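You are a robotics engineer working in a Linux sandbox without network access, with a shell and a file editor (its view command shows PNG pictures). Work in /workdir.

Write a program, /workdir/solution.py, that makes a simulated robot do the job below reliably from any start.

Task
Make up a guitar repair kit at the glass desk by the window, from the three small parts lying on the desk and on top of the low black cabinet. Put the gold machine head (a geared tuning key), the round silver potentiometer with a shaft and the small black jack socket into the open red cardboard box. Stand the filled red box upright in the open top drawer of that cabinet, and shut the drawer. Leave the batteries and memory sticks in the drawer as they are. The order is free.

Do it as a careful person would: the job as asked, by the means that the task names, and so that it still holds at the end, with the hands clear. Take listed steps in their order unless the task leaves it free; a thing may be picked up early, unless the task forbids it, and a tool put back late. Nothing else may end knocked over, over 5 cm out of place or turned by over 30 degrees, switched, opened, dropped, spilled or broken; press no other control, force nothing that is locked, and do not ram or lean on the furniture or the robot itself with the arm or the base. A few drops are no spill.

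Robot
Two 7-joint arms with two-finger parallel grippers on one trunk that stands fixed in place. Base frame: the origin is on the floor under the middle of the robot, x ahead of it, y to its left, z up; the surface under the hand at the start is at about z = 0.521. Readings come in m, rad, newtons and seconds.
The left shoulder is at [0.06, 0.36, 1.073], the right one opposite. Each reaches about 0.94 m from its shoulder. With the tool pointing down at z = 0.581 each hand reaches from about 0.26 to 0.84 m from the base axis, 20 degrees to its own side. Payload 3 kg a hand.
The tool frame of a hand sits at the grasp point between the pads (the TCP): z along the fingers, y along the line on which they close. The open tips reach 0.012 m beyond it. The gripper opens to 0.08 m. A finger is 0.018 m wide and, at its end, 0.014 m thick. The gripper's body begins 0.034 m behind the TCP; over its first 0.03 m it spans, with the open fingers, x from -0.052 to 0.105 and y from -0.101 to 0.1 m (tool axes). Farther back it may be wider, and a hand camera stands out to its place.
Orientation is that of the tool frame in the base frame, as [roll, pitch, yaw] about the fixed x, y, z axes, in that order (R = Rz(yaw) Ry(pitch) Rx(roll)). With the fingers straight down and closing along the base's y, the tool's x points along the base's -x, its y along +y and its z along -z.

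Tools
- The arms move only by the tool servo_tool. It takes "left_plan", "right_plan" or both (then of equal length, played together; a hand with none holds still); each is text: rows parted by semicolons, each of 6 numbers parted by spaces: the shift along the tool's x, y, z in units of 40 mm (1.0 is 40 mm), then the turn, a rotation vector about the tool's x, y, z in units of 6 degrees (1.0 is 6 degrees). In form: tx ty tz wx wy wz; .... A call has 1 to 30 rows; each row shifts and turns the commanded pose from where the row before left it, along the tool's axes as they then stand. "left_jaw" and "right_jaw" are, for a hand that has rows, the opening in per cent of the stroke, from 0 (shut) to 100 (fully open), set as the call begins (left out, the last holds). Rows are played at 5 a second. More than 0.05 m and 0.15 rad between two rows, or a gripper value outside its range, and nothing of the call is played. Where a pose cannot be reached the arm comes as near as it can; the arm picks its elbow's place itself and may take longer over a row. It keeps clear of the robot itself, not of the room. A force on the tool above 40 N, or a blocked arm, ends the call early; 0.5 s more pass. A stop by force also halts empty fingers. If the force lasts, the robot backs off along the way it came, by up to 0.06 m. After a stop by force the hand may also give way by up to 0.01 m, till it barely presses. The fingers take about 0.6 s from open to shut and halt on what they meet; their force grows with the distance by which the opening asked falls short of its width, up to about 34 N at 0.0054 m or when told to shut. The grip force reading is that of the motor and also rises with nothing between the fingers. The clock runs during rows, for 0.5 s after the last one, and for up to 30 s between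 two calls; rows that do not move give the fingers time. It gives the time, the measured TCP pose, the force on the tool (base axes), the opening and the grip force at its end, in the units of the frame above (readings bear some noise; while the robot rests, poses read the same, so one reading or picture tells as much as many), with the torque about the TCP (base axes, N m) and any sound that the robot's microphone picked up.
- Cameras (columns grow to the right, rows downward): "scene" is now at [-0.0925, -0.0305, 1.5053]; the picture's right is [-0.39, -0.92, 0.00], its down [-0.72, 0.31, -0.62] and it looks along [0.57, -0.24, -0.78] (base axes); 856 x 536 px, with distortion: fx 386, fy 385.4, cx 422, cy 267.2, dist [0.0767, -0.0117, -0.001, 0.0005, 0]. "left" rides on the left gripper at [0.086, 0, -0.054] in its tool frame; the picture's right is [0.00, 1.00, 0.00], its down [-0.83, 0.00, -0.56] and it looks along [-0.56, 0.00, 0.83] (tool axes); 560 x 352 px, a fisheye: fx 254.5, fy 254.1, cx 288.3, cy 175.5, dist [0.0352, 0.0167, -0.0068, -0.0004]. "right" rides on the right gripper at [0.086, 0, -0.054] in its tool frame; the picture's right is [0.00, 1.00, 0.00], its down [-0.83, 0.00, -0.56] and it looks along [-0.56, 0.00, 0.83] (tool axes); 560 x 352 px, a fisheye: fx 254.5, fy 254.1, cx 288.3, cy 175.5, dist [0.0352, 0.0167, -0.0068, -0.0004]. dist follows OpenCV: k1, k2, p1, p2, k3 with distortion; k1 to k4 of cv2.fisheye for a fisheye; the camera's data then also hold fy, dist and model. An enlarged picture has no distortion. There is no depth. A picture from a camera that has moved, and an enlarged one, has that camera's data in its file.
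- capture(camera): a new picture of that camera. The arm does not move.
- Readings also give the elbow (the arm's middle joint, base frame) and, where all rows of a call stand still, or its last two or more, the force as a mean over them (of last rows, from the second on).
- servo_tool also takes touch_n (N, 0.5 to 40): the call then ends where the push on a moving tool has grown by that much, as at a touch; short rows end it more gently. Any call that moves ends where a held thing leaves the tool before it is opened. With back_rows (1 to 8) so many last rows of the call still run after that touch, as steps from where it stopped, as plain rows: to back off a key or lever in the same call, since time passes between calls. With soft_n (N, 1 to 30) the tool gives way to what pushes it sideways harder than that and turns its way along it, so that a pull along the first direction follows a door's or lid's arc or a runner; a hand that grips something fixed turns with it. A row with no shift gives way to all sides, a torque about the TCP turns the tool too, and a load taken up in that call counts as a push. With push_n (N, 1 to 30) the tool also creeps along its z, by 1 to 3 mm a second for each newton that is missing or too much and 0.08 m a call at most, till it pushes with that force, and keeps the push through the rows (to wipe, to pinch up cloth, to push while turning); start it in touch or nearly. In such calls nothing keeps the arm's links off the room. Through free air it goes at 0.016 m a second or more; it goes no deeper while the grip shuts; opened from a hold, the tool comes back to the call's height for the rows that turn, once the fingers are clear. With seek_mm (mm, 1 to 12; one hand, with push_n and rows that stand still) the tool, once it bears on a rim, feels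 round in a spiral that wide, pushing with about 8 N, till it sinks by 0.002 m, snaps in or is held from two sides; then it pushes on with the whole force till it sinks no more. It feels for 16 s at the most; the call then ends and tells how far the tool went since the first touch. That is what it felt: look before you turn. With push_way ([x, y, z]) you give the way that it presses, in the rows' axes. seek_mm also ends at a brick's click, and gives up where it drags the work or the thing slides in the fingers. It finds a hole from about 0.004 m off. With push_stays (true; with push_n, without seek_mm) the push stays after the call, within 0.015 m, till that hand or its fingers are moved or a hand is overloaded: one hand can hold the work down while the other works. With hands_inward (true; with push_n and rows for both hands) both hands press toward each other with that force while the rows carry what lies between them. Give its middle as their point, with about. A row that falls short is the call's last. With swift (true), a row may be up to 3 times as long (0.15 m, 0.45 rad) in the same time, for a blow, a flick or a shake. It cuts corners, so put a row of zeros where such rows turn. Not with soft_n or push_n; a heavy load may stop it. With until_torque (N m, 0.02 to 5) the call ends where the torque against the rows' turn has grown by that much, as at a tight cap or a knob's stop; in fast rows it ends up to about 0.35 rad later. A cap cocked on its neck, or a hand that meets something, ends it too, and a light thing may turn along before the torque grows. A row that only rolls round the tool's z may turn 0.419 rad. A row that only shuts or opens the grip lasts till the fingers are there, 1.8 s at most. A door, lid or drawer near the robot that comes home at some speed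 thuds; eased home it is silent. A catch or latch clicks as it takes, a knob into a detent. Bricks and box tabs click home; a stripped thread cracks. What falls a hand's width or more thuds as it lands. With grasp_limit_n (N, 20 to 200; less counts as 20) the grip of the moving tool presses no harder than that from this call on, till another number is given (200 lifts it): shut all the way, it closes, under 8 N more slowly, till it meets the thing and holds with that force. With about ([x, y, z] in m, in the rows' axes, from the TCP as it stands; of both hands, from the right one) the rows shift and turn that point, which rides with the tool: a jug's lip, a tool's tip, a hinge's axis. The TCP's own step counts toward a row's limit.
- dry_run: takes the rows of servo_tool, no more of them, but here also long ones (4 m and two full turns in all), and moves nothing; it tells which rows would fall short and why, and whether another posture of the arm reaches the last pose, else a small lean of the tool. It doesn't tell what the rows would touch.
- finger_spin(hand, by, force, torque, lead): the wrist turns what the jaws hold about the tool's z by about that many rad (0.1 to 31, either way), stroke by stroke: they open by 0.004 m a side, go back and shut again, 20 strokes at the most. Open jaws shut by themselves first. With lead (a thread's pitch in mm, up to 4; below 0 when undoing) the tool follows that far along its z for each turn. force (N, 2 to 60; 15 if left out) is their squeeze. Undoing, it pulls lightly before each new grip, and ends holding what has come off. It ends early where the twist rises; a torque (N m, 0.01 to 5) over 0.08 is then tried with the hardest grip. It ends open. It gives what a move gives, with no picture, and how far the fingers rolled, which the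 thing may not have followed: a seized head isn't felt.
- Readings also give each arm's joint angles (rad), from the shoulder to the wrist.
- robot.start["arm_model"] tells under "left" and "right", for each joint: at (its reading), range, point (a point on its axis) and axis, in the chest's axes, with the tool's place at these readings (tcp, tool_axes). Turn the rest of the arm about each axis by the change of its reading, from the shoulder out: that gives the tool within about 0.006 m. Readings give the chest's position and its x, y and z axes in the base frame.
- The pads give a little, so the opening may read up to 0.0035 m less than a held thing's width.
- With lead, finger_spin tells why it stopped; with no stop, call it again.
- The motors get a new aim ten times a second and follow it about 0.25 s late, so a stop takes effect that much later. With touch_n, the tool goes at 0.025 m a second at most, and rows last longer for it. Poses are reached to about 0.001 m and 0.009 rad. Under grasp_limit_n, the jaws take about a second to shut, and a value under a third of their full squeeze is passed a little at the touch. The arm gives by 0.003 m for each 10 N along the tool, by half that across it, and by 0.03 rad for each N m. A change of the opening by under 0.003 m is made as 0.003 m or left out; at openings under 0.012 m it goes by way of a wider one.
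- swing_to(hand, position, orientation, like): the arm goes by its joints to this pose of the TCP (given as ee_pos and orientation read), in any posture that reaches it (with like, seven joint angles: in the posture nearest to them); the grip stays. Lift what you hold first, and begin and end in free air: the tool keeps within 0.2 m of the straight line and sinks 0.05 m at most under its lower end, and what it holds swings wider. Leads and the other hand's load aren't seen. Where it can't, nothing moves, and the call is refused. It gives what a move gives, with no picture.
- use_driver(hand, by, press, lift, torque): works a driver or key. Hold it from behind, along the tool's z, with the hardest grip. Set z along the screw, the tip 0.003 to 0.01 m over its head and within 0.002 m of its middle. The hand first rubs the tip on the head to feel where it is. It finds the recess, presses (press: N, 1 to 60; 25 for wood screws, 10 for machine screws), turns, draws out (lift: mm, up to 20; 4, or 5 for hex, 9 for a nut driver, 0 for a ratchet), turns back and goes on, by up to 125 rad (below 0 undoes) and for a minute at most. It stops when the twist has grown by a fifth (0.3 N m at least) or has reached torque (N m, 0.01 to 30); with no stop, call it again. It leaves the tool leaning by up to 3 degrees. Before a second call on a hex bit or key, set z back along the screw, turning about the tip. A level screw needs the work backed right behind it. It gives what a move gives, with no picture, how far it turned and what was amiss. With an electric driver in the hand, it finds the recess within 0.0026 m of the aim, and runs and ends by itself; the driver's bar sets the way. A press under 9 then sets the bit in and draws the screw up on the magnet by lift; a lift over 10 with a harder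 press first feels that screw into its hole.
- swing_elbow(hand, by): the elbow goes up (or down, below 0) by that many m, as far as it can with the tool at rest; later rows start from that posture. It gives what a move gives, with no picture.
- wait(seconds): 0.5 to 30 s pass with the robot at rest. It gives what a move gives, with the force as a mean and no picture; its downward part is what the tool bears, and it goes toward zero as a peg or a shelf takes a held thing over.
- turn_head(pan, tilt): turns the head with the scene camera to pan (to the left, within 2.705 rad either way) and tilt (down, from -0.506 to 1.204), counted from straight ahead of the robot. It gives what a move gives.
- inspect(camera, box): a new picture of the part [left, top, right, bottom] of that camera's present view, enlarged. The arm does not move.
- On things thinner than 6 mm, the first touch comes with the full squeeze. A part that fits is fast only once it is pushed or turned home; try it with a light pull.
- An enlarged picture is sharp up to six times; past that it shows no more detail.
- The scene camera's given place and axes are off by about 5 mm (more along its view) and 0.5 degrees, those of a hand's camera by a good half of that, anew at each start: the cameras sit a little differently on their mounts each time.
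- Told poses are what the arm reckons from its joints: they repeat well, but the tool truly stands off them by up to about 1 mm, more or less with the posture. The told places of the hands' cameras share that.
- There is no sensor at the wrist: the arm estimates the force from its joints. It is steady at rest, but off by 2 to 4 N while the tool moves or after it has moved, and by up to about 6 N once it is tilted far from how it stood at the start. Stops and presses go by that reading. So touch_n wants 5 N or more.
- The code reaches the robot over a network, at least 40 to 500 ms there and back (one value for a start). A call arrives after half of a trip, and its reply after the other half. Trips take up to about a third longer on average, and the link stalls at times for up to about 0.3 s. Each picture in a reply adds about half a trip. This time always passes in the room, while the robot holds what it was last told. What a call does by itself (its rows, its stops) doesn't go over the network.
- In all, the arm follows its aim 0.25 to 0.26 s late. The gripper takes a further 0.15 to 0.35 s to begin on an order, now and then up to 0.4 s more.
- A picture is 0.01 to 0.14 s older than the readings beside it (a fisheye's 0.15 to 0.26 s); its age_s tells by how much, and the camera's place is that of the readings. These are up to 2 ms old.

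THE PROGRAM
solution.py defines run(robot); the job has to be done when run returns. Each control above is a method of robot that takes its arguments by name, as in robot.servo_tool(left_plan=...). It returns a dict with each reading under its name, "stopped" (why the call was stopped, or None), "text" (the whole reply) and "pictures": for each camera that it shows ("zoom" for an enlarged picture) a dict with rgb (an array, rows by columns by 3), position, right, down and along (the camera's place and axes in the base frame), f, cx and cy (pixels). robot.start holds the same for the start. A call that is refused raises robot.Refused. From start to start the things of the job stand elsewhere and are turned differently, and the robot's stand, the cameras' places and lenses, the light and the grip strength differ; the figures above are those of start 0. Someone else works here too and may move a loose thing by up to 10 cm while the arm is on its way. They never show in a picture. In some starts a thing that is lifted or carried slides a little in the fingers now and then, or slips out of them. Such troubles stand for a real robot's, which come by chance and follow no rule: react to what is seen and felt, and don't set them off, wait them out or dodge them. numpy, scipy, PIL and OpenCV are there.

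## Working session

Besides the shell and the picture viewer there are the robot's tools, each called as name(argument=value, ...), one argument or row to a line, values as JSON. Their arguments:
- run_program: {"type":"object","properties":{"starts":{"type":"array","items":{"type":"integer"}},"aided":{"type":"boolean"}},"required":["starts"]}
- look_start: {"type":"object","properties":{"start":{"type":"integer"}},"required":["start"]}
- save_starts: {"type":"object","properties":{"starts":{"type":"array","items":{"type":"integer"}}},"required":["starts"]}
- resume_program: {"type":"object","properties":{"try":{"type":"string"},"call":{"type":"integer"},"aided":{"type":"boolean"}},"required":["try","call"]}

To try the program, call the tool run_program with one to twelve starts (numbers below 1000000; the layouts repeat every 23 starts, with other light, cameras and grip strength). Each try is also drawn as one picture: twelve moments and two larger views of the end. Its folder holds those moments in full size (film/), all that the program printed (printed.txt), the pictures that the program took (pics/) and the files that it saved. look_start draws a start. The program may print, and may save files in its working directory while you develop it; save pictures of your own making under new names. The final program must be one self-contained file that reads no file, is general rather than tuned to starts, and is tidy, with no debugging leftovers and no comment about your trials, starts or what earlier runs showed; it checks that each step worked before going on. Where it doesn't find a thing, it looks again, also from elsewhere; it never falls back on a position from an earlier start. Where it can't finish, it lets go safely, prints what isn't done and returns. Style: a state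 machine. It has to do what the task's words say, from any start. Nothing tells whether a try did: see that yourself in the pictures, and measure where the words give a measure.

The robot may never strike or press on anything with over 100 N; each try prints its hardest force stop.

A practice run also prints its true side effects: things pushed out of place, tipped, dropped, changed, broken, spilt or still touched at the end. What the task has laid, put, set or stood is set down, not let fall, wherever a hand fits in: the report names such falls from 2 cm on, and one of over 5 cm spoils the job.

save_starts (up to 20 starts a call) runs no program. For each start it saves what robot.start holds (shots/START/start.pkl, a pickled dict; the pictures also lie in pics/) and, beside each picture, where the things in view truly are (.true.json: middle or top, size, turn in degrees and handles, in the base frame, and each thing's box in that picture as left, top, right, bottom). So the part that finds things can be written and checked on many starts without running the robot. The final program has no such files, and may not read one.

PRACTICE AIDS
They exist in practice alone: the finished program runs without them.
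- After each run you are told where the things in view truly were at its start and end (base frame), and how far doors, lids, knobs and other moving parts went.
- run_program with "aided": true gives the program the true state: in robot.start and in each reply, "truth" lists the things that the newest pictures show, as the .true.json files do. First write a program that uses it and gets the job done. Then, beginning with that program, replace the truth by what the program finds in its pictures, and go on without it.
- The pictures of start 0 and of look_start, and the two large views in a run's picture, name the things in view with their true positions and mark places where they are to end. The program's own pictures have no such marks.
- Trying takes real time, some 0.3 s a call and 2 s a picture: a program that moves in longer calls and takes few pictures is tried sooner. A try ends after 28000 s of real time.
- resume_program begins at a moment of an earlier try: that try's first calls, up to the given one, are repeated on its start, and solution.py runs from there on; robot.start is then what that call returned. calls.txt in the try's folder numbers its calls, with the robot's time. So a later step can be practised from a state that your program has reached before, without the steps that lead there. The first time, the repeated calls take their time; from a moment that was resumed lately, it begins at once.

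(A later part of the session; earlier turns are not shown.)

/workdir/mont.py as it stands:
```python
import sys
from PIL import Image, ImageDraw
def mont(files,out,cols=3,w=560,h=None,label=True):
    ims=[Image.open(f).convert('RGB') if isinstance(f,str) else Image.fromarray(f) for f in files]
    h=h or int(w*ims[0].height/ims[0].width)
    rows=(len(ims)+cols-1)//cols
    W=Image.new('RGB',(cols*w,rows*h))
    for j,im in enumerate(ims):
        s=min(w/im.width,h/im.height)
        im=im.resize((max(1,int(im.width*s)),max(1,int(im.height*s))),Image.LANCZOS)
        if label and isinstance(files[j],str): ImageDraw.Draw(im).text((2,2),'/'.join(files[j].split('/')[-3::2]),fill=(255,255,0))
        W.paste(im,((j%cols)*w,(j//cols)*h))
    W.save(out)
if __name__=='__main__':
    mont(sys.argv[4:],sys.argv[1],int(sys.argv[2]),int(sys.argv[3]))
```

```bash
cd /workdir; cat dev/src/30_things.py dev/src/40_arm.py dev/lib.py
```

```text
# ---------------------------------------------------------------- the things of the job

def block(x0, x1, y0, y1, z0, z1):
    """Corners of a block, given in mm."""
    return grid([x0, x1], [y0, y1], [z0, z1]) / 1000


def rod(a, b, radius):
    """Corners of a round rod from a to b, given in mm."""
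    a, b = np.array(a, float), np.array(b, float)
    ring = turn(b - a, np.arange(16) * np.pi / 8) @ [radius, 0, 0]
    return np.r_[a + ring, b + ring] / 1000


class Shape:
    """A rigid thing made of convex solids, as it looks and as it lies."""

    def __init__(self, name, solids, lines=(), paint=None, spacing=0.001):
        self.name, self.paint, self.spacing = name, paint, spacing
        self.corners = np.vstack(solids)
        self.radius = float(np.linalg.norm(np.ptp(self.corners, axis=0))) / 2
        hulls = [ConvexHull(corners) for corners in solids]
        self.planes = [np.unique(hull.equations.round(6), axis=0) for hull in hulls]
        self.middle = np.average([c.mean(0) for c in solids], 0, [hull.volume for hull in hulls])
        edges = [(np.array(a) / 1000, np.array(b) / 1000, UP, UP, True) for a, b in lines]
        skin = []
        for hull in hulls:
            for i, (triangle, normal) in enumerate(zip(hull.points[hull.simplices], hull.equations[:, :3])):
                n = math.ceil(np.linalg.norm(np.ptp(triangle, axis=0)) / spacing)
                mix = np.array([[a, b, n - a - b] for a in range(n + 1) for b in range(n + 1 - a)]) / n
                skin.append(np.c_[mix @ triangle, np.tile(normal, (len(mix), 1))])
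                for k, j in enumerate(hull.neighbors[i]):
                    other = hull.equations[j, :3]
                    if i < j and normal @ other < 0.995:
                        edges.append((*np.delete(triangle, k, 0), normal, other, normal @ other < 0.6))
        rows = []
        for a, b, left, right, sharp in edges:
            n = max(1, round(np.linalg.norm(b - a) / spacing))
            rows += [np.r_[a + (b - a) * (i + 0.5) / n, unit(b - a), left, right, sharp] for i in range(n)]
        rows, skin = self.outside(np.array(rows)), self.outside(np.vstack(skin))
        self.points, self.along, self.left, self.right, sharp = np.split(rows, [3, 6, 9, 12], axis=1)
        self.sharp = sharp[:, 0] > 0
        cells = np.c_[skin[:, :3] / (2 * spacing), skin[:, 3:] * 3].round()
        self.skin, self.normals = np.split(skin[np.unique(cells, axis=0, return_index=True)[1]], 2, axis=1)
        self.rests = self.resting_poses()

    def outside(self, rows):
        for planes in self.planes:
            rows = rows[(rows[:, :3] @ planes[:, :3].T + planes[:, 3]).max(1) > -3e-4]
        return rows

    def resting_poses(self):
        """The ways in which it can lie on a level surface, standing upright first."""
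        planes = np.unique(ConvexHull(self.corners).equations.round(6), axis=0)
        heights = -(planes[:, :3] @ self.middle + planes[:, 3])
        downs = [-UP]
        for down, height in sorted(zip(planes[:, :3], heights), key=lambda face: face[1]):
            foot = self.middle + height * down
            if (planes[:, :3] @ foot + planes[:, 3]).max() < 2e-4 and max(down @ d for d in downs) < 0.9:
                downs.append(down)
        rests = [Rotation.align_vectors([-UP], [down])[0].as_matrix() for down in downs]
        return [pose(R, [*-(R @ self.middle)[:2], -(self.corners @ R[2]).min()]) for R in rests]

    def unhidden(self, points, eye):
        """Which of its own points the thing leaves in sight."""
        seen = np.ones(len(points), bool)
        for planes in self.planes if len(self.planes) > 1 else ():
            rate = (eye - points) @ planes[:, :3].T + 1e-12
            cross = -(points @ planes[:, :3].T + planes[:, 3] + 3e-4) / rate
            seen &= np.where(rate < 0, cross, 0).max(1) >= np.where(rate > 0, cross, 1).min(1)
        return seen

    def outline(self, T, eye):
        """Points and directions, in its own frame, of the edges that show at pose T."""
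        eye = (eye - T[:3, 3]) @ T[:3, :3]
        sight = eye - self.points
        left, right = (sight * self.left).sum(1) > 0, (sight * self.right).sum(1) > 0
        seen = np.flatnonzero((left != right) | (left & self.sharp))
        seen = seen[self.unhidden(self.points[seen], eye)]
        return self.points[seen], self.along[seen]

    def likeness(self, image, T):
        """How well an image shows it at pose T, by its edges and its colour."""
        points, along = self.outline(T, image.eye)
        valid = np.float32(image.valid)
        seen = sample(valid, image.project(apply(T, points))).mean()
        score = image.support(T, points, along, 0.8).mean() / max(seen, 0.6)
        eye = (image.eye - T[:3, 3]) @ T[:3, :3]
        skin = self.skin[(unit(eye - self.skin) * self.normals).sum(1) > 0.15]
        uv = image.project(apply(T, skin))
        colours = sample(np.float32(image.rgb), uv)[sample(valid, uv) > 0.5]
        return float(score * self.paint(colours)) if len(colours) > 10 else 0.0

    def polish(self, image, T, span):
        """The best level shift and turn of pose T."""
        for scale, blur in ((1, 2.0), (0.5, 1.2), (0.2, 0.8)):
            poses = nudged(T, scale * moves_within(span, span, span / self.radius * 1.3))
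            T = poses[image.support(poses, *self.outline(T, image.eye), blur).mean(1).argmax()]
        return T

    def match(self, view, spot, span, rests):
        """The likeliest pose within `span` of a spot on a surface, with its score."""
        top = self.corners[:, 2].max()
        centre = spot + UP * (top if self is BOX else 0.01)
        slope = np.linalg.norm((view.eye - centre)[:2]) / max(view.eye[2] - centre[2], 0.03)
        radius = span + self.radius * (1.2 + min(slope, 2.5))
        rough = Plan(view, centre, radius, 0.8 * self.spacing)
        edges, n = smooth(rough.edges, 1.5), round(span / rough.cell)
        shifts = np.lib.stride_tricks.sliding_window_view(np.pad(edges, ((n, n), (n, n), (0, 0))),
                                                          (2 * n + 1, 2 * n + 1), (0, 1))[..., ::2, ::2]
        guesses = []
        for rest in rests:
            for T in level(np.arange(0, np.pi if self is BOX and rest is self.rests[0] else 2 * np.pi, 0.13), spot) @ rest:
                points, along = self.outline(T, view.eye)
                uv, wanted = rough.strokes(apply(T, points), along @ T[:3, :3].T)
                u, v = np.clip(uv.round().astype(int), 0, 2 * rough.half).T
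                scores = np.tensordot(np.float32(wanted), shifts[v, u], 2) / len(u)
                row, column = np.unravel_index(scores.argmax(), scores.shape)
                guesses.append((scores[row, column], shifted(T, rough.cell * np.array([2 * column - n, 2 * row - n, 0]))))
        fine = Plan(view, centre, radius, 0.45 * self.spacing)
        guesses.sort(key=lambda guess: -guess[0])
        poses = [self.polish(fine, T, 3 * self.spacing) for _, T in guesses[:4 + len(rests)]]
        return max(((self.likeness(fine, T), T) for T in poses), key=lambda found: found[0])


def is_red(colours):
    return min(1.0, 0.4 + 3 * redness(colours).mean())


def is_gold(colours):
    return min(1.0, 0.3 + 1.75 * goldness(colours).mean())


def is_plain(colours):
    return min(1.0, 1.4 - goldness(colours).mean() - redness(colours).mean())


BOX_HEIGHT = 0.078
BOX = Shape("red box", [np.r_[block(-69.5, 69.5, -32, 32, 0, 46), block(-63.5, 63.5, -27, 27, 77, 78)]],
            paint=is_red, spacing=0.003)
MACHINE_HEAD = Shape("machine head", [block(-8.6, 8.6, 3, 21, 0, 11), rod([0, 11.8, 5], [0, 11.8, 35.3], 2.9),
                                      rod([0, -12, 6], [0, 6, 6], 1.5), block(-8.3, 8.3, -20.5, -8.5, 4, 8.5)],
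                     paint=is_gold)
POTENTIOMETER = Shape("potentiometer", [rod([0, 2.5, 0], [0, 2.5, 11.3], 11.6), block(-9.1, 9.1, -14.7, -4, 8.2, 10.5),
                                        rod([0, 2.5, 10], [0, 2.5, 18], 4.5), rod([0, 2.5, 11], [0, 2.5, 29.7], 3)],
                      paint=is_plain)
JACK_SOCKET = Shape("jack socket", [block(-9, 9, -7.8, 16, 0, 15.3), rod([0, -16.2, 7.5], [0, 0, 7.5], 6.3)],
                    [([-7.8, y + side, 16.1], [7.8, y + side, 16.1]) for y in (12.8, 6.6, -1.5) for side in (-1.6, 1.6)],
                    paint=is_plain)
PARTS = (JACK_SOCKET, POTENTIOMETER, MACHINE_HEAD)


# ---------------------------------------------------------------- arms

JAW_STROKE = 0.08
WRIST_BACK, WRIST_SIDE = 0.207, 0.088
STRETCH = 0.714


def hand_balls(opening):
    """Balls that fill the gripper, in the tool frame."""
    finger = np.r_[grid([-0.006, 0.006], [0.003, 0.011], [0.009], [0.003]),
                   grid([-0.003, 0.003], [0.007], [0.002, -0.006], [0.007]),
                   grid([-0.005, 0.005], [0.014], [-0.015], [0.006]),
                   grid([-0.006, 0.006], [0.019], [-0.023, -0.031], [0.006])] + [0, opening / 2, 0, 0]
    body = np.r_[grid([-0.012, 0.012], np.linspace(-0.093, 0.093, 17), [-0.043], [0.009]),
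                 grid([0], np.linspace(-0.08, 0.08, 7), [-0.068, -0.095], [0.029]),
                 grid([-0.045], [-0.012, 0.012], [-0.056, -0.078], [0.013]),
                 [[0.092, 0, -0.06, 0.022], [0.065, 0, -0.075, 0.012], [0.04, 0, -0.088, 0.012],
                  [0, 0, -0.14, 0.052], [0, -0.085, -0.12, 0.022], [0, 0.085, -0.12, 0.022],
                  [0.04, -0.04, -0.135, 0.036], [0.04, 0.04, -0.135, 0.036]]]
    return np.r_[finger, finger * [1, -1, 1, 1], body]


class Arm:
    """Kinematics and bulk of one arm."""

    def __init__(self, name, start):
        model = start["arm_model"][name]
        chest = pose(np.array(start["chest axes"]).T, start["chest position"])
        self.name, self.side = name, 1 if name == "left" else -1
        self.zero = np.array(model["at"])
        self.low, self.high = (np.array(model["range"]) + [0.06, -0.06]).T
        self.pivots = apply(chest, model["point"])
        self.axes = unit(np.array(model["axis"]) @ chest[:3, :3].T)
        self.tool = chest @ pose(Rotation.from_matrix(np.array(model["tool_axes"]).T).as_matrix(), model["tcp"])
        self.shoulder = self.pivots[0]
        shoulder, _, upper, elbow, wrist, _, flange = self.pivots
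        fore = self.axes[4] * np.sign(self.axes[4] @ (wrist - elbow))
        bulge = self.axes[5] * self.side * -1
        self.links = [
            (2, np.array([[*(shoulder + s * (upper - shoulder)), 0.075] for s in (0.5, 0.75, 1.0)]
                         + [[*(elbow + s * self.axes[3]), 0.07] for s in (-0.05, 0.05)])),
            (4, np.array([[*(wrist - s * fore), 0.07] for s in (0.38, 0.31, 0.24)]
                         + [[*(wrist - s * fore + b * bulge), r] for s, b, r in
                            ((0.18, 0.04, 0.06), (0.12, 0.07, 0.05), (0.06, 0.08, 0.05), (0, 0.075, 0.06), (0, 0, 0.06))])),
            (5, np.array([[*(flange - s * self.tool[:3, 2]), 0.058] for s in (0.08, 0.14)]))]

    def motions(self, q):
        """The rigid motion of each link away from the model's posture."""
        T, out = np.eye(4), []
        for pivot, axis, angle in zip(self.pivots, self.axes, np.moveaxis(q - self.zero, -1, 0)):
            K = np.cross(np.eye(3), axis)
            R = np.eye(3) + np.sin(angle)[..., None, None] * K + (1 - np.cos(angle))[..., None, None] * (K @ K)
            T = T @ pose(R, pivot - R @ pivot)
            out.append(T)
        return out

    def forward(self, q):
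        return self.motions(q)[-1] @ self.tool

    def balls(self, q, in_hand):
        motions = self.motions(q)
        return np.concatenate([carried(motions[i], balls) for i, balls in self.links]
                              + [carried(motions[-1] @ self.tool, in_hand)], -2)

    def seed(self, targets):
        """Elbow-up postures from which to solve for the targets."""
        away = targets[:, :3, 3] - self.shoulder
        bearing = np.arctan2(away[:, 1], away[:, 0])
        q = np.tile([0.0, 0.4, 0.0, 1.7, 0.0, 0.8, 0.0], (len(targets), 1))
        q[:, 0] = -self.side * bearing
        roll = self.side * (np.arctan2(-targets[:, 0, 1], targets[:, 1, 1]) - bearing) * -1
        middle = (self.low[6] + self.high[6]) / 2
        q[:, 6] = (-roll - middle + np.pi) % (2 * np.pi) - np.pi + middle
        return np.clip(q, self.low, self.high)

    def solve(self, targets, q=None, rounds=60):
        """Joint angles for many tool poses, and whether each is reached."""
        tidy = 0.15 if q is None else 0.0
        q = self.seed(targets) if q is None else np.broadcast_to(q, (len(targets), 7)).copy()
        weight = np.array([1, 1, 1, 0.2, 0.2, 0.2])
        for i in range(rounds):
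            motions = self.motions(q)
            T = motions[-1] @ self.tool
            spin = Rotation.from_matrix(targets[:, :3, :3] @ T[:, :3, :3].transpose(0, 2, 1)).as_rotvec()
            error = np.c_[targets[:, :3, 3] - T[:, :3, 3], spin] * weight
            miss = np.linalg.norm(error, axis=1)
            if miss.max() < 2e-4 and not tidy:
                break
            axes = np.stack([M[:, :3, :3] @ a for M, a in zip(motions, self.axes)], 1)
            pivots = np.stack([apply(M, p[None])[:, 0] for M, p in zip(motions, self.pivots)], 1)
            J = (np.concatenate([np.cross(axes, T[:, None, :3, 3] - pivots), axes], 2) * weight).transpose(0, 2, 1)
            wish = -q * [0, 0, 1, 0, 0.3, 0, 0] * (tidy if i < rounds - 25 else 0)
            damping = (1e-5 + 0.05 * np.minimum(miss, 0.2))[:, None, None] * np.eye(6)
            for _ in range(2):
                rest = error[..., None] - J @ wish[..., None]
                step = wish + (J.transpose(0, 2, 1) @ np.linalg.solve(J @ J.transpose(0, 2, 1) + damping, rest))[..., 0]
                stuck = ((q <= self.low) & (step < 0)) | ((q >= self.high) & (step > 0))
                if not stuck.any():
                    break
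                J, wish = J * ~stuck[:, None], wish * ~stuck
            step *= np.minimum(1, 0.4 / (np.abs(step).max(1, keepdims=True) + 1e-9))
            q = np.clip(q + step, self.low, self.high)
        return q, miss < 8e-4

    def shortfall(self, targets):
        """How far each pose lies beyond the stretched arm (below 0: within), and the way back."""
        local = np.einsum("...ji,...j->...i", targets[..., :3, :3], self.shoulder - targets[..., :3, 3])
        local[..., 2] += WRIST_BACK
        local[..., :2] -= WRIST_SIDE * unit(local[..., :2])
        back = np.einsum("...ij,...j->...i", targets[..., :3, :3], local)
        return np.linalg.norm(back, axis=-1) - STRETCH, unit(back)


import glob, sys, pickle, time, json, os
sys.path.insert(0,'/workdir')
import mont
for _f in sorted(glob.glob('/workdir/dev/src/*.py')): exec(compile(open(_f).read(),_f,'exec'))
NAMES={'spare machine head':MACHINE_HEAD,'tea box':BOX,'two hundred fifty k potentiometer':POTENTIOMETER,'jack socket':JACK_SOCKET}
def true_pose(t): return level(np.radians(t['yaw']),t['centre'][:2]+[t['foot_top_z'][0]])
def overlay(view,shape,T,radius=None,size=200,color=(0,255,0)):
    radius=radius or shape.radius*1.6
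    c=apply(T,shape.middle); p=Plan(view,c,radius,2*radius/size); im=np.uint8(255*(np.clip(p.rgb,0,255)/255)**.7).copy()
    for u in p.project(apply(T,shape.outline(T,view.eye)[0])): cv2.circle(im,(int(round(u[0])),int(round(u[1]))),0,color,-1)
    return im
```

```bash
cd /workdir; cat dev/room0.py dev/base.py; cat solution.py | head -150
```

```text
from shapes0 import *
DESK_Z, CABINET_Z, DRAWER_Z = 0.750, 0.690, 0.521
FIXED_EDGES = np.array([
    [[0, -0.179, CABINET_Z], [0, 0.179, CABINET_Z]],
    [[0, 0.179, CABINET_Z], [0.44, 0.179, CABINET_Z]],
    [[0, -0.179, CABINET_Z], [0.40, -0.179, CABINET_Z]],
    [[0.441, 0.04, CABINET_Z], [0.441, 0.179, CABINET_Z]],
    [[-0.133, 0.224, DESK_Z], [0.35, 0.224, DESK_Z]],
    [[-0.133, 0.224, DESK_Z], [-0.133, 0.66, DESK_Z]],
    [[-0.133, 0.66, DESK_Z], [-0.133, 1.1, DESK_Z]],
    [[0.452, 0.5, DESK_Z], [0.452, 1.1, DESK_Z]],
    [[-0.2, 0.156, 0.648], [-0.01, 0.156, 0.648]],
    [[-0.2, -0.156, 0.648], [-0.01, -0.156, 0.648]],
    [[0.029, -0.237, 0.62], [0.029, -0.237, 1.0]],
    [[0.029, -0.276, 0.62], [0.029, -0.276, 1.0]],
])
def brighten(rgb):
    return 255 * (rgb / np.float32(255)) ** 0.6

def level(heading, p):
    return pose(turn(UP, heading), p)

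def room_candidates(views, count=12):
    cell, half = 0.005, 1.6
    g = np.arange(-half, half, cell)
    X, Y = np.meshgrid(g, g)
    flat = [e for e in FIXED_EDGES if e[0, 2] == e[1, 2]]
    fields = {}
    for z in {e[0, 2] for e in flat}:
        total = 0
        for v in views:
            uv = v.project(np.dstack([X, Y, np.full_like(X, z)])).astype(np.float32)
            im = cv2.remap(cv2.GaussianBlur(brighten(v.rgb), (0, 0), 0.7), uv, None, cv2.INTER_LINEAR, borderMode=cv2.BORDER_REPLICATE)
            h, w = v.rgb.shape[:2]
            inside = (uv > 3).all(2) & (uv < [w - 4, h - 4]).all(2)
            total = total + edge_field(im, 0.8, 1.0) * inside[..., None]
        fields[z] = cv2.GaussianBlur(total, (0, 0), 1.0)
    found = []
    for heading in np.radians(np.arange(-90, 90.1, 1.5)):
        M = cv2.getRotationMatrix2D((half / cell, half / cell), math.degrees(heading), 1)
        along = {z: cv2.warpAffine(f @ np.float32([math.cos(2 * heading), math.sin(2 * heading)]), M, X.shape) for z, f in fields.items()}
        score = 0
        for a, b in flat:
            size = np.maximum(1, np.abs(b - a)[:2] / cell).astype(int)
            line = cv2.blur(along[a[2]], tuple(size)) * (1 if size[1] > size[0] else -1)
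            score = score + np.roll(np.minimum(line, 0.6), -np.round((a + b)[1::-1] / 2 / cell).astype(int), (0, 1))
        score[np.hypot(X, Y) > 1.25] = -9
        i = np.unravel_index(score.argmax(), score.shape)
        found.append((score[i], level(heading, turn(UP, heading) @ [X[i], Y[i], 0])))
    return sorted(found, key=lambda f: -f[0])[:count]
import math
import numpy as np
import cv2
from scipy.spatial.transform import Rotation

UP = np.array([0.0, 0.0, 1.0])

def unit(v):
    v = np.asarray(v, float)
    return v / np.maximum(np.linalg.norm(v, axis=-1, keepdims=True), 1e-12)

def turn(axis, angle):
    return Rotation.from_rotvec(unit(axis) * np.asarray(angle)[..., None]).as_matrix()

def pose(R=np.eye(3), p=(0, 0, 0)):
    T = np.eye(4)
    T[:3, :3], T[:3, 3] = R, p
    return T

def apply(T, points):
    return np.asarray(points, float) @ T[:3, :3].T + T[:3, 3]

class View:
    def __init__(self, pic):
        self.rgb = pic.get("rgb")
        self.eye = np.array(pic["position"], float)
        self.axes = np.array([pic["right"], pic["down"], pic["along"]], float)
        self.f = np.array([pic["f"], pic.get("fy", pic["f"])], float)
        self.c = np.array([pic["cx"], pic["cy"]], float)
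        self.model = pic.get("model")
        self.dist = np.array(pic.get("dist", np.zeros(5)), float)

    def project(self, points):
        p = (np.asarray(points, float) - self.eye) @ self.axes.T
        k = self.dist
        if self.model == "fisheye":
            r = np.maximum(np.hypot(p[..., 0], p[..., 1]), 1e-9)
            t = np.minimum(np.arctan2(r, p[..., 2]), 1.6)
            s = t * t
            xy = p[..., :2] * (t * (1 + s * (k[0] + s * (k[1] + s * (k[2] + s * k[3])))) / r)[..., None]
        else:
            xy = p[..., :2] / np.maximum(p[..., 2:], 1e-3)
            if self.model:
                x, y = xy[..., 0], xy[..., 1]
                s = np.minimum(x * x + y * y, 3.0)
                g = 1 + s * (k[0] + s * (k[1] + s * k[4]))
                xy = np.stack([x * g + 2 * k[2] * x * y + k[3] * (s + 2 * x * x),
                               y * g + k[2] * (s + 2 * y * y) + 2 * k[3] * x * y], -1)
        return xy * self.f + self.c

    def rays(self, uv):
        xy = ((np.asarray(uv, float) - self.c) / self.f).reshape(-1, 1, 2)
        if self.model == "fisheye":
            xy = cv2.fisheye.undistortPoints(xy, np.eye(3), self.dist[:4])
        elif self.model:
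            xy = cv2.undistortPoints(xy, np.eye(3), self.dist)
        d = np.c_[xy.reshape(-1, 2), np.ones(len(xy))] @ self.axes
        return unit(d).reshape(np.shape(uv)[:-1] + (3,))

    def on_plane(self, uv, z):
        d = self.rays(uv)
        return self.eye + d * ((z - self.eye[2]) / d[..., 2])[..., None]

def tool_pose(r, hand):
    return pose(Rotation.from_euler("xyz", r[hand + "_orientation"]).as_matrix(), r[hand + "_ee_pos"])

def rows_between(A, B, step=0.04, ang=0.13):
    rv = Rotation.from_matrix(A[:3, :3].T @ B[:3, :3]).as_rotvec()
    d = B[:3, 3] - A[:3, 3]
    n = max(1, math.ceil(np.linalg.norm(d) / step), math.ceil(np.linalg.norm(rv) / ang))
    out = []
    for i in range(n):
        R = A[:3, :3] @ Rotation.from_rotvec(rv * i / n).as_matrix()
        out.append(np.r_[R.T @ d / n / 0.04, np.degrees(rv / n) / 6])
    return out

def text(rows):
    return "; ".join(" ".join("%.5f" % v for v in r) for r in rows)

def tool_R(heading, tilt=0.0, roll=0.0):
    """heading: direction of tool -x when pointing down"""
    return turn(UP, heading) @ turn([0, 1, 0], -tilt) @ np.diag([-1.0, 1, -1]) @ turn(UP, roll)

def zoom_on(robot, cam, view, point, radius):
    d = np.linalg.norm(point - view.eye)
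    ring = point + radius * np.array([[a, b, c] for a in (-1, 1) for b in (-1, 1) for c in (-.6, .6)])
    uv = view.project(ring)
    lo, hi = uv.min(0), uv.max(0)
    H, W = view.rgb.shape[:2]
    box = [max(0, lo[0]), max(0, lo[1]), min(W, hi[0]), min(H, hi[1])]
    return robot.inspect(camera=cam, box=[int(round(b)) for b in box])
import math
import numpy as np
import cv2
from scipy.spatial.transform import Rotation

UP = np.array([0.0, 0.0, 1.0])

def unit(v):
    v = np.asarray(v, float)
    return v / np.maximum(np.linalg.norm(v, axis=-1, keepdims=True), 1e-12)

def turn(axis, angle):
    return Rotation.from_rotvec(unit(axis) * np.asarray(angle)[..., None]).as_matrix()

def pose(R=np.eye(3), p=(0, 0, 0)):
    T = np.eye(4)
    T[:3, :3], T[:3, 3] = R, p
    return T

def apply(T, points):
    return np.asarray(points, float) @ T[:3, :3].T + T[:3, 3]

class View:
    def __init__(self, pic):
        self.rgb = pic.get("rgb")
        self.eye = np.array(pic["position"], float)
        self.axes = np.array([pic["right"], pic["down"], pic["along"]], float)
        self.f = np.array([pic["f"], pic.get("fy", pic["f"])], float)
        self.c = np.array([pic["cx"], pic["cy"]], float)
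        self.model = pic.get("model")
        self.dist = np.array(pic.get("dist", np.zeros(5)), float)

    def project(self, points):
        p = (np.asarray(points, float) - self.eye) @ self.axes.T
        k = self.dist
        if self.model == "fisheye":
            r = np.maximum(np.hypot(p[..., 0], p[..., 1]), 1e-9)
            t = np.minimum(np.arctan2(r, p[..., 2]), 1.6)
            s = t * t
            xy = p[..., :2] * (t * (1 + s * (k[0] + s * (k[1] + s * (k[2] + s * k[3])))) / r)[..., None]
        else:
            xy = p[..., :2] / np.maximum(p[..., 2:], 1e-3)
            if self.model:
                x, y = xy[..., 0], xy[..., 1]
                s = np.minimum(x * x + y * y, 3.0)
                g = 1 + s * (k[0] + s * (k[1] + s * k[4]))
                xy = np.stack([x * g + 2 * k[2] * x * y + k[3] * (s + 2 * x * x),
                               y * g + k[2] * (s + 2 * y * y) + 2 * k[3] * x * y], -1)
        return xy * self.f + self.c

    def rays(self, uv):
        xy = ((np.asarray(uv, float) - self.c) / self.f).reshape(-1, 1, 2)
        if self.model == "fisheye":
            xy = cv2.fisheye.undistortPoints(xy, np.eye(3), self.dist[:4])
        elif self.model:
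            xy = cv2.undistortPoints(xy, np.eye(3), self.dist)
        d = np.c_[xy.reshape(-1, 2), np.ones(len(xy))] @ self.axes
        return unit(d).reshape(np.shape(uv)[:-1] + (3,))

    def on_plane(self, uv, z):
        d = self.rays(uv)
        return self.eye + d * ((z - self.eye[2]) / d[..., 2])[..., None]

def tool_pose(r, hand):
    return pose(Rotation.from_euler("xyz", r[hand + "_orientation"]).as_matrix(), r[hand + "_ee_pos"])

def rows_between(A, B, step=0.04, ang=0.13):
    rv = Rotation.from_matrix(A[:3, :3].T @ B[:3, :3]).as_rotvec()
    d = B[:3, 3] - A[:3, 3]
    n = max(1, math.ceil(np.linalg.norm(d) / step), math.ceil(np.linalg.norm(rv) / ang))
    out = []
    for i in range(n):
        R = A[:3, :3] @ Rotation.from_rotvec(rv * i / n).as_matrix()
        out.append(np.r_[R.T @ d / n / 0.04, np.degrees(rv / n) / 6])
    return out

def text(rows):
    return "; ".join(" ".join("%.5f" % v for v in r) for r in rows)

def tool_R(heading, tilt=0.0, roll=0.0):
    """heading: direction of tool -x when pointing down"""
    return turn(UP, heading) @ turn([0, 1, 0], -tilt) @ np.diag([-1.0, 1, -1]) @ turn(UP, roll)

def zoom_on(robot, cam, view, point, radius):
    d = np.linalg.norm(point - view.eye)
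    ring = point + radius * np.array([[a, b, c] for a in (-1, 1) for b in (-1, 1) for c in (-.6, .6)])
    uv = view.project(ring)
    lo, hi = uv.min(0), uv.max(0)
    H, W = view.rgb.shape[:2]
    box = [max(0, lo[0]), max(0, lo[1]), min(W, hi[0]), min(H, hi[1])]
    return robot.inspect(camera=cam, box=[int(round(b)) for b in box])
import math

import cv2
import numpy as np
from scipy import ndimage
from scipy.spatial import ConvexHull
from scipy.spatial.transform import Rotation

# ---------------------------------------------------------------- geometry

UP = np.array([0.0, 0.0, 1.0])


def unit(v):
    v = np.asarray(v, float)
    return v / np.maximum(np.linalg.norm(v, axis=-1, keepdims=True), 1e-12)


def turn(axis, angle):
    """Rotation matrices about an axis, for one angle or many."""
    return Rotation.from_rotvec(unit(axis) * np.asarray(angle, float)[..., None]).as_matrix()


def pose(R=np.eye(3), p=(0, 0, 0)):
    """Homogeneous transforms, one or many."""
    R, p = np.asarray(R, float), np.asarray(p, float)
    T = np.zeros(np.broadcast_shapes(R.shape[:-2], p.shape[:-1]) + (4, 4))
    T[..., :3, :3], T[..., :3, 3], T[..., 3, 3] = R, p, 1
    return T


def level(heading, p):
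    return pose(turn(UP, heading), p)


def apply(T, points):
    """Points moved by one transform, or by each of many."""
    moved = np.asarray(points, float) @ np.swapaxes(T[..., :3, :3], -1, -2)
    return moved + (T[:3, 3] if T.ndim == 2 else T[..., None, :3, 3])


def shifted(T, by):
    return pose(T[..., :3, :3], T[..., :3, 3] + by)


def heading_of(v):
    return math.atan2(v[1], v[0])


def grid(*axes):
    """Every combination of the given values, one to a row."""
    return np.stack(np.meshgrid(*axes, indexing="ij"), -1).reshape(-1, len(axes)).astype(float)


def tool_axes(heading, tilt=0.0):
    """Fingers down and the camera looking toward `heading`; `tilt` leans the fingers that way."""
    return turn(UP, heading) @ turn([0, -1, 0], tilt) @ np.diag([-1.0, 1.0, -1.0])
```

```bash
cd /workdir; cat dev/exp3.py dev/helper.py; cat dev/t6.py dev/t11.py; cat summ.py
```

```text
def run(robot):
    e = Ex(robot); T = e.T
    arms = {h: Arm(h, robot.start) for h in ('left', 'right')}
    def st(tag, h):
        r = e.last
        print(tag, r[h+'_ee_pos'], 'F', r[h+'_contact_force'], 'w', r[h+'_grip_width'], r[h+'_grip_force'], r['stopped'], [l for l in r['text'].split('\n') if not l.startswith(('left_', 'right_', 'chest', 'head', 'clock', 'left j', 'right j'))])
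    def jaw(h, v, **kw):
        e.last = robot.servo_tool(**{h+'_plan': '0 0 0 0 0 0', h+'_jaw': v}, **kw); st('jaw %s' % v, h)
    def tr(n):
        r = robot.capture(camera='scene')
        print('   truth', [(t['centre'], t.get('yaw'), t.get('tilt'), t.get('foot_top_z'), t.get('now')) for t in r['truth'] if t['name'] in n])
    # reach
    a = arms['left']; R = tool_axes(np.pi + 0.5, -0.85); d = np.array([np.cos(.5), np.sin(.5), 0])
    for dist in (0.86, 0.90, 0.915):
        G = pose(R, a.shoulder + d * dist + [0, 0, -.2]); q, ok = a.solve(G[None])
        print(dist, a.shortfall(G)[0], ok, q.round(2))
        if e.swing('left', R, G[:3, 3], like=q[0].tolist()): print('   got', e.last['left_joint angles'], e.last['left_ee_pos'], G[:3, 3].round(4), e.last['clock'])
    for dist in (0.90, 0.915, 0.925, 0.94):
        G = pose(R, a.shoulder + d * dist + [0, 0, -.2])
        e.line('left', R, G[:3, 3], step=0.005); e.last = robot.wait(seconds=0.5)
        H = tool_pose(e.last, 'left'); print(dist, 'servo', a.shortfall(G)[0], a.shortfall(H)[0], np.linalg.norm(H[:3, 3] - a.shoulder), (H[:3, 3] - G[:3, 3]).round(4), Rotation.from_matrix(H[:3, :3].T @ R).magnitude(), e.last['left_joint angles'])
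    e.swing('left', tool_R(0), [0.55, 0.3, 1.0])
    B = level(np.radians(T['tea box']['yaw']), T['tea box']['centre'][:2] + [0.75])
    for h, n, loc, dy, slot in (('left', 'two hundred fifty k potentiometer', [0, .0025, .031], 0, 0.035), ('left', 'jack socket', [0, .003, .017], np.pi/2, -0.035), ('right', 'spare machine head', [0, .0115, .035], 0, 0)):
        t = T[n]; M = level(np.radians(t['yaw']), t['centre'][:2] + [t['foot_top_z'][0]]); p = apply(M, loc)
        hd = (np.radians(t['yaw']) + dy + np.pi/2) % np.pi - np.pi/2
        R = tool_R(hd)
        if h == 'right': e.line('left', tool_R(0), [0.4, 0.5, 1.1])
        e.line(h, R, p + [0, 0, .1], **{h+'_jaw': 70}); e.line(h, R, p, step=0.015); st('at', h)
        jaw(h, 0); e.line(h, R, np.r_[p[:2], 0.89], step=0.02); st('lifted', h); tr([n])
        e.keep('held', robot.inspect(camera=h, box=[228, 220, 348, 340]))
        R = tool_R(np.radians(T['tea box']['yaw']) + np.pi/2); p = apply(B, [slot, 0, 0.14])
        e.line(h, R, p); tr([n])
        e.line(h, R, p - [0, 0, 0.091], step=0.008, touch_n=6); st('down', h); tr([n, 'tea box'])
        e.keep('in', robot.capture(camera=h))
        jaw(h, (e.last[h+'_grip_width'] + 0.012) / .08 * 100)
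        e.line(h, R, p + [0, 0, 0.03], step=0.02); tr([n, 'tea box'])
        jaw(h, 100)
        e.keep('after', robot.inspect(camera=h, box=[168, 60, 408, 300]))
    h = 'right'; R = tool_R(np.radians(T['tea box']['yaw']))
    e.line(h, R, apply(B, [0, 0, .15])); e.line(h, R, apply(B, [0, 0, .052]), step=0.01, touch_n=6); st('around', h)
    jaw(h, 0, grasp_limit_n=25); e.keep('box', robot.capture(camera=h))
    e.line(h, R, apply(B, [0, 0, .09]), step=0.01); st('lifted', h); tr(['tea box'])
    o = np.array(T['vcab']['top'])
    e.line(h, tool_R(0), [o[0] - 0.08, o[1], 0.84], step=0.025); tr(['tea box'])
    e.line(h, tool_R(0), [o[0] - 0.08, o[1], o[2] + 0.07], step=0.02)
    e.line(h, tool_R(0), [o[0] - 0.08, o[1], o[2] + 0.045], step=0.005, touch_n=6); st('down', h); tr(['tea box'])
    jaw(h, 100); e.line(h, tool_R(0), [o[0] - 0.08, o[1], 0.8], step=0.02); tr(list(T))
    e.keep('drawer', robot.capture(camera=h))
    x0 = o[0] - 0.214; y = o[1] + 0.09
    e.line(h, tool_R(0), [x0 - 0.035, y, 0.75], right_jaw=0); e.line(h, tool_R(0), [x0 - 0.035, y, 0.648], step=0.02); st('behind', h)
    for k in range(1, 6):
        e.line(h, tool_R(0, min(k * 0.1, 0.45)), [x0 - 0.012 + k * 0.056, y, 0.648], step=0.01); st('push', h); tr(['vase cabinet top drawer'])
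    e.line(h, tool_R(0, .45), [x0 + 0.3, y, 0.648], step=0.003, touch_n=15); st('push', h); tr(list(T))
    e.line(h, tool_R(0, .45), [x0 + 0.2, y, 0.7], step=0.02); tr(list(T))
    e.keep('shut', robot.capture(camera=h))
    e.save()
import pickle
class Ex:
    def __init__(self, robot):
        self.robot=robot; self.last=robot.start; self.log=[]
        self.T={t['name']: t for t in robot.start.get('truth',[])}
    def swing(self, hand, R, p, **kw):
        try:
            self.last = self.robot.swing_to(hand=hand, position=list(map(float, p)), orientation=Rotation.from_matrix(R).as_euler('xyz').tolist(), **kw)
            return True
        except self.robot.Refused as e:
            print('refused', hand, p, e); return False
    def line(self, hand, R, p, step=0.04, **kw):
        rows = rows_between(tool_pose(self.last, hand), pose(R, p), step)
        for i in range(0, len(rows), 30):
            self.last = self.robot.servo_tool(**{hand + '_plan': text(rows[i:i+30])}, **kw)
        err = np.linalg.norm(tool_pose(self.last, hand)[:3, 3] - p)
        if err > 0.004 or self.last['stopped']: print('short', hand, p, err, self.last['stopped'])
    def keep(self, tag, r):
        for k, p in r['pictures'].items():
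            self.log.append((tag, k, p, {a: b for a, b in self.last.items() if a not in ('pictures', 'text', 'truth')}))
        return View(list(r['pictures'].values())[0])
    def save(self):
        pickle.dump((self.T, self.log), open('log.pkl', 'wb'))
from t4 import *
sys.path.insert(0,'..'); import os; os.chdir('..')
from summ import truth
views=[]
def room(i):
    t=truth(i)['vcab']; return pose(turn(UP,np.radians(t['yaw']+90)),t['top'][:2]+[0])
for i in range(23):
    s=pickle.load(open(f'shots/{i}/start.pkl','rb'))
    for c,p in s['pictures'].items(): views.append((View(p),room(i)))
for l in log: views.append((View(l[2]),room(1)))
F=[cv2.GaussianBlur(edge_field(boost(v.rgb,.7),1.2,1.0),(0,0),1.0) for v,_ in views]
def scan(axis,rng,r0,r1,step=.003):
    a=np.arange(*r0,step); b=np.arange(*r1,step); A,B=np.meshgrid(a,b)
    t=np.linspace(*rng,8); P=np.zeros(A.shape+(8,3)); o=[k for k in range(3) if k!=axis]
    P[...,axis]=t; P[...,o[0]]=A[...,None]; P[...,o[1]]=B[...,None]; D=np.eye(3)[axis]
    tot=0
    for (v,M),f in zip(views,F):
        uv,w=image_edges(v,apply(M,P),M[:3,:3]@D)
        tot=tot+(sample(f,uv.reshape(A.shape[0],-1,2)).reshape(w.shape)*w).sum(-1).mean(-1)
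    tot/=len(views)
    pk=(tot==ndimage.maximum_filter(tot,5))
    L=sorted([(round(float(tot[i,j]),3),round(float(A[i,j]),3),round(float(B[i,j]),3)) for i,j in zip(*np.nonzero(pk))],reverse=True)[:9]
    print('xyz'[axis],rng,L,flush=True)
if __name__=='__main__':
  scan(1,(-.14,.14),(-.28,-.15),(.45,.70))
  scan(1,(-.14,.14),(.03,.16),(.5,.72))
  scan(0,(-.19,-.02),(.12,.2),(.48,.70))
  scan(0,(-.19,-.02),(-.2,-.12),(.48,.70))
  scan(0,(.1,.45),(.14,.3),(.64,.78))
  scan(0,(.1,.4),(-.24,-.14),(.64,.74))
  scan(1,(.3,1.0),(-.1,0),(.7,.78))
  scan(1,(.55,1.1),(.5,.6),(.72,.78))
  scan(2,(.6,1.0),(.02,.16),(-.3,-.17))
  scan(2,(.2,.7),(-.08,.06),(.2,.34))
  scan(1,(.33,.48),(-.08,.12),(.3,.72),.004)
  scan(1,(.58,.72),(-.08,.12),(.3,.72),.004)
  scan(1,(-.7,-.3),(.02,.2),(.25,.9),.004)
from lib import *
T,log=pickle.load(open('../runs/004_start18/log.pkl','rb'))
for s in (BOX,)+PARTS: print(s.name,len(s.points),len(s.skin),len(s.rests),s.middle.round(4),[(-r[2,:3]).round(1).tolist() for r in s.rests])
for l in log[11:]:
    n=l[0].replace(' full','')
    if l[1]!='zoom' and n!='tea box': continue
    v=View(l[2]); M=true_pose(T[n]); s=NAMES[n]; t=time.time()
    sc,P=s.match(v,M[:3,3]+[.008,-.006,0],.06 if s is BOX else .015,s.rests[:1]); E=np.linalg.inv(M)@P; t=time.time()-t
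    print(s.name[:4],l[1],round(sc,2),((P-M)[:2,3]*1000).round(1),round(np.degrees(heading_of(E[:,0]))),round(t,2),[round(o.match(v,M[:3,3],.015,o.rests)[0],2) for o in PARTS if s is not BOX])
import pickle, json, numpy as np, sys
def truth(i):
    T={}
    for c in ['scene','left','right']:
        for t in json.load(open(f'shots/{i}/pics/000_{c}.true.json'))['things']:
            T.setdefault(t['name'],dict(t,cams=''))
    return T
if __name__=='__main__':
  for i in range(23):
    s=pickle.load(open(f'shots/{i}/start.pkl','rb'))
    T=truth(i)
    o=np.array(T['vcab']['top'][:2]); a=np.radians(T['vcab']['yaw']+90)
    R=np.array([[np.cos(a),-np.sin(a)],[np.sin(a),np.cos(a)]])
    out=f'{i:2d} o={o} a={np.degrees(a):.0f} '
    for n in ['spare machine head','tea box','two hundred fifty k potentiometer','jack socket']:
        if n in T:
            p=R.T@(np.array(T[n]['centre'][:2])-o)
            out+=f"| {p[0]:.3f} {p[1]:.3f} {T[n]['yaw']-np.degrees(a):.0f} "
    print(out)
```

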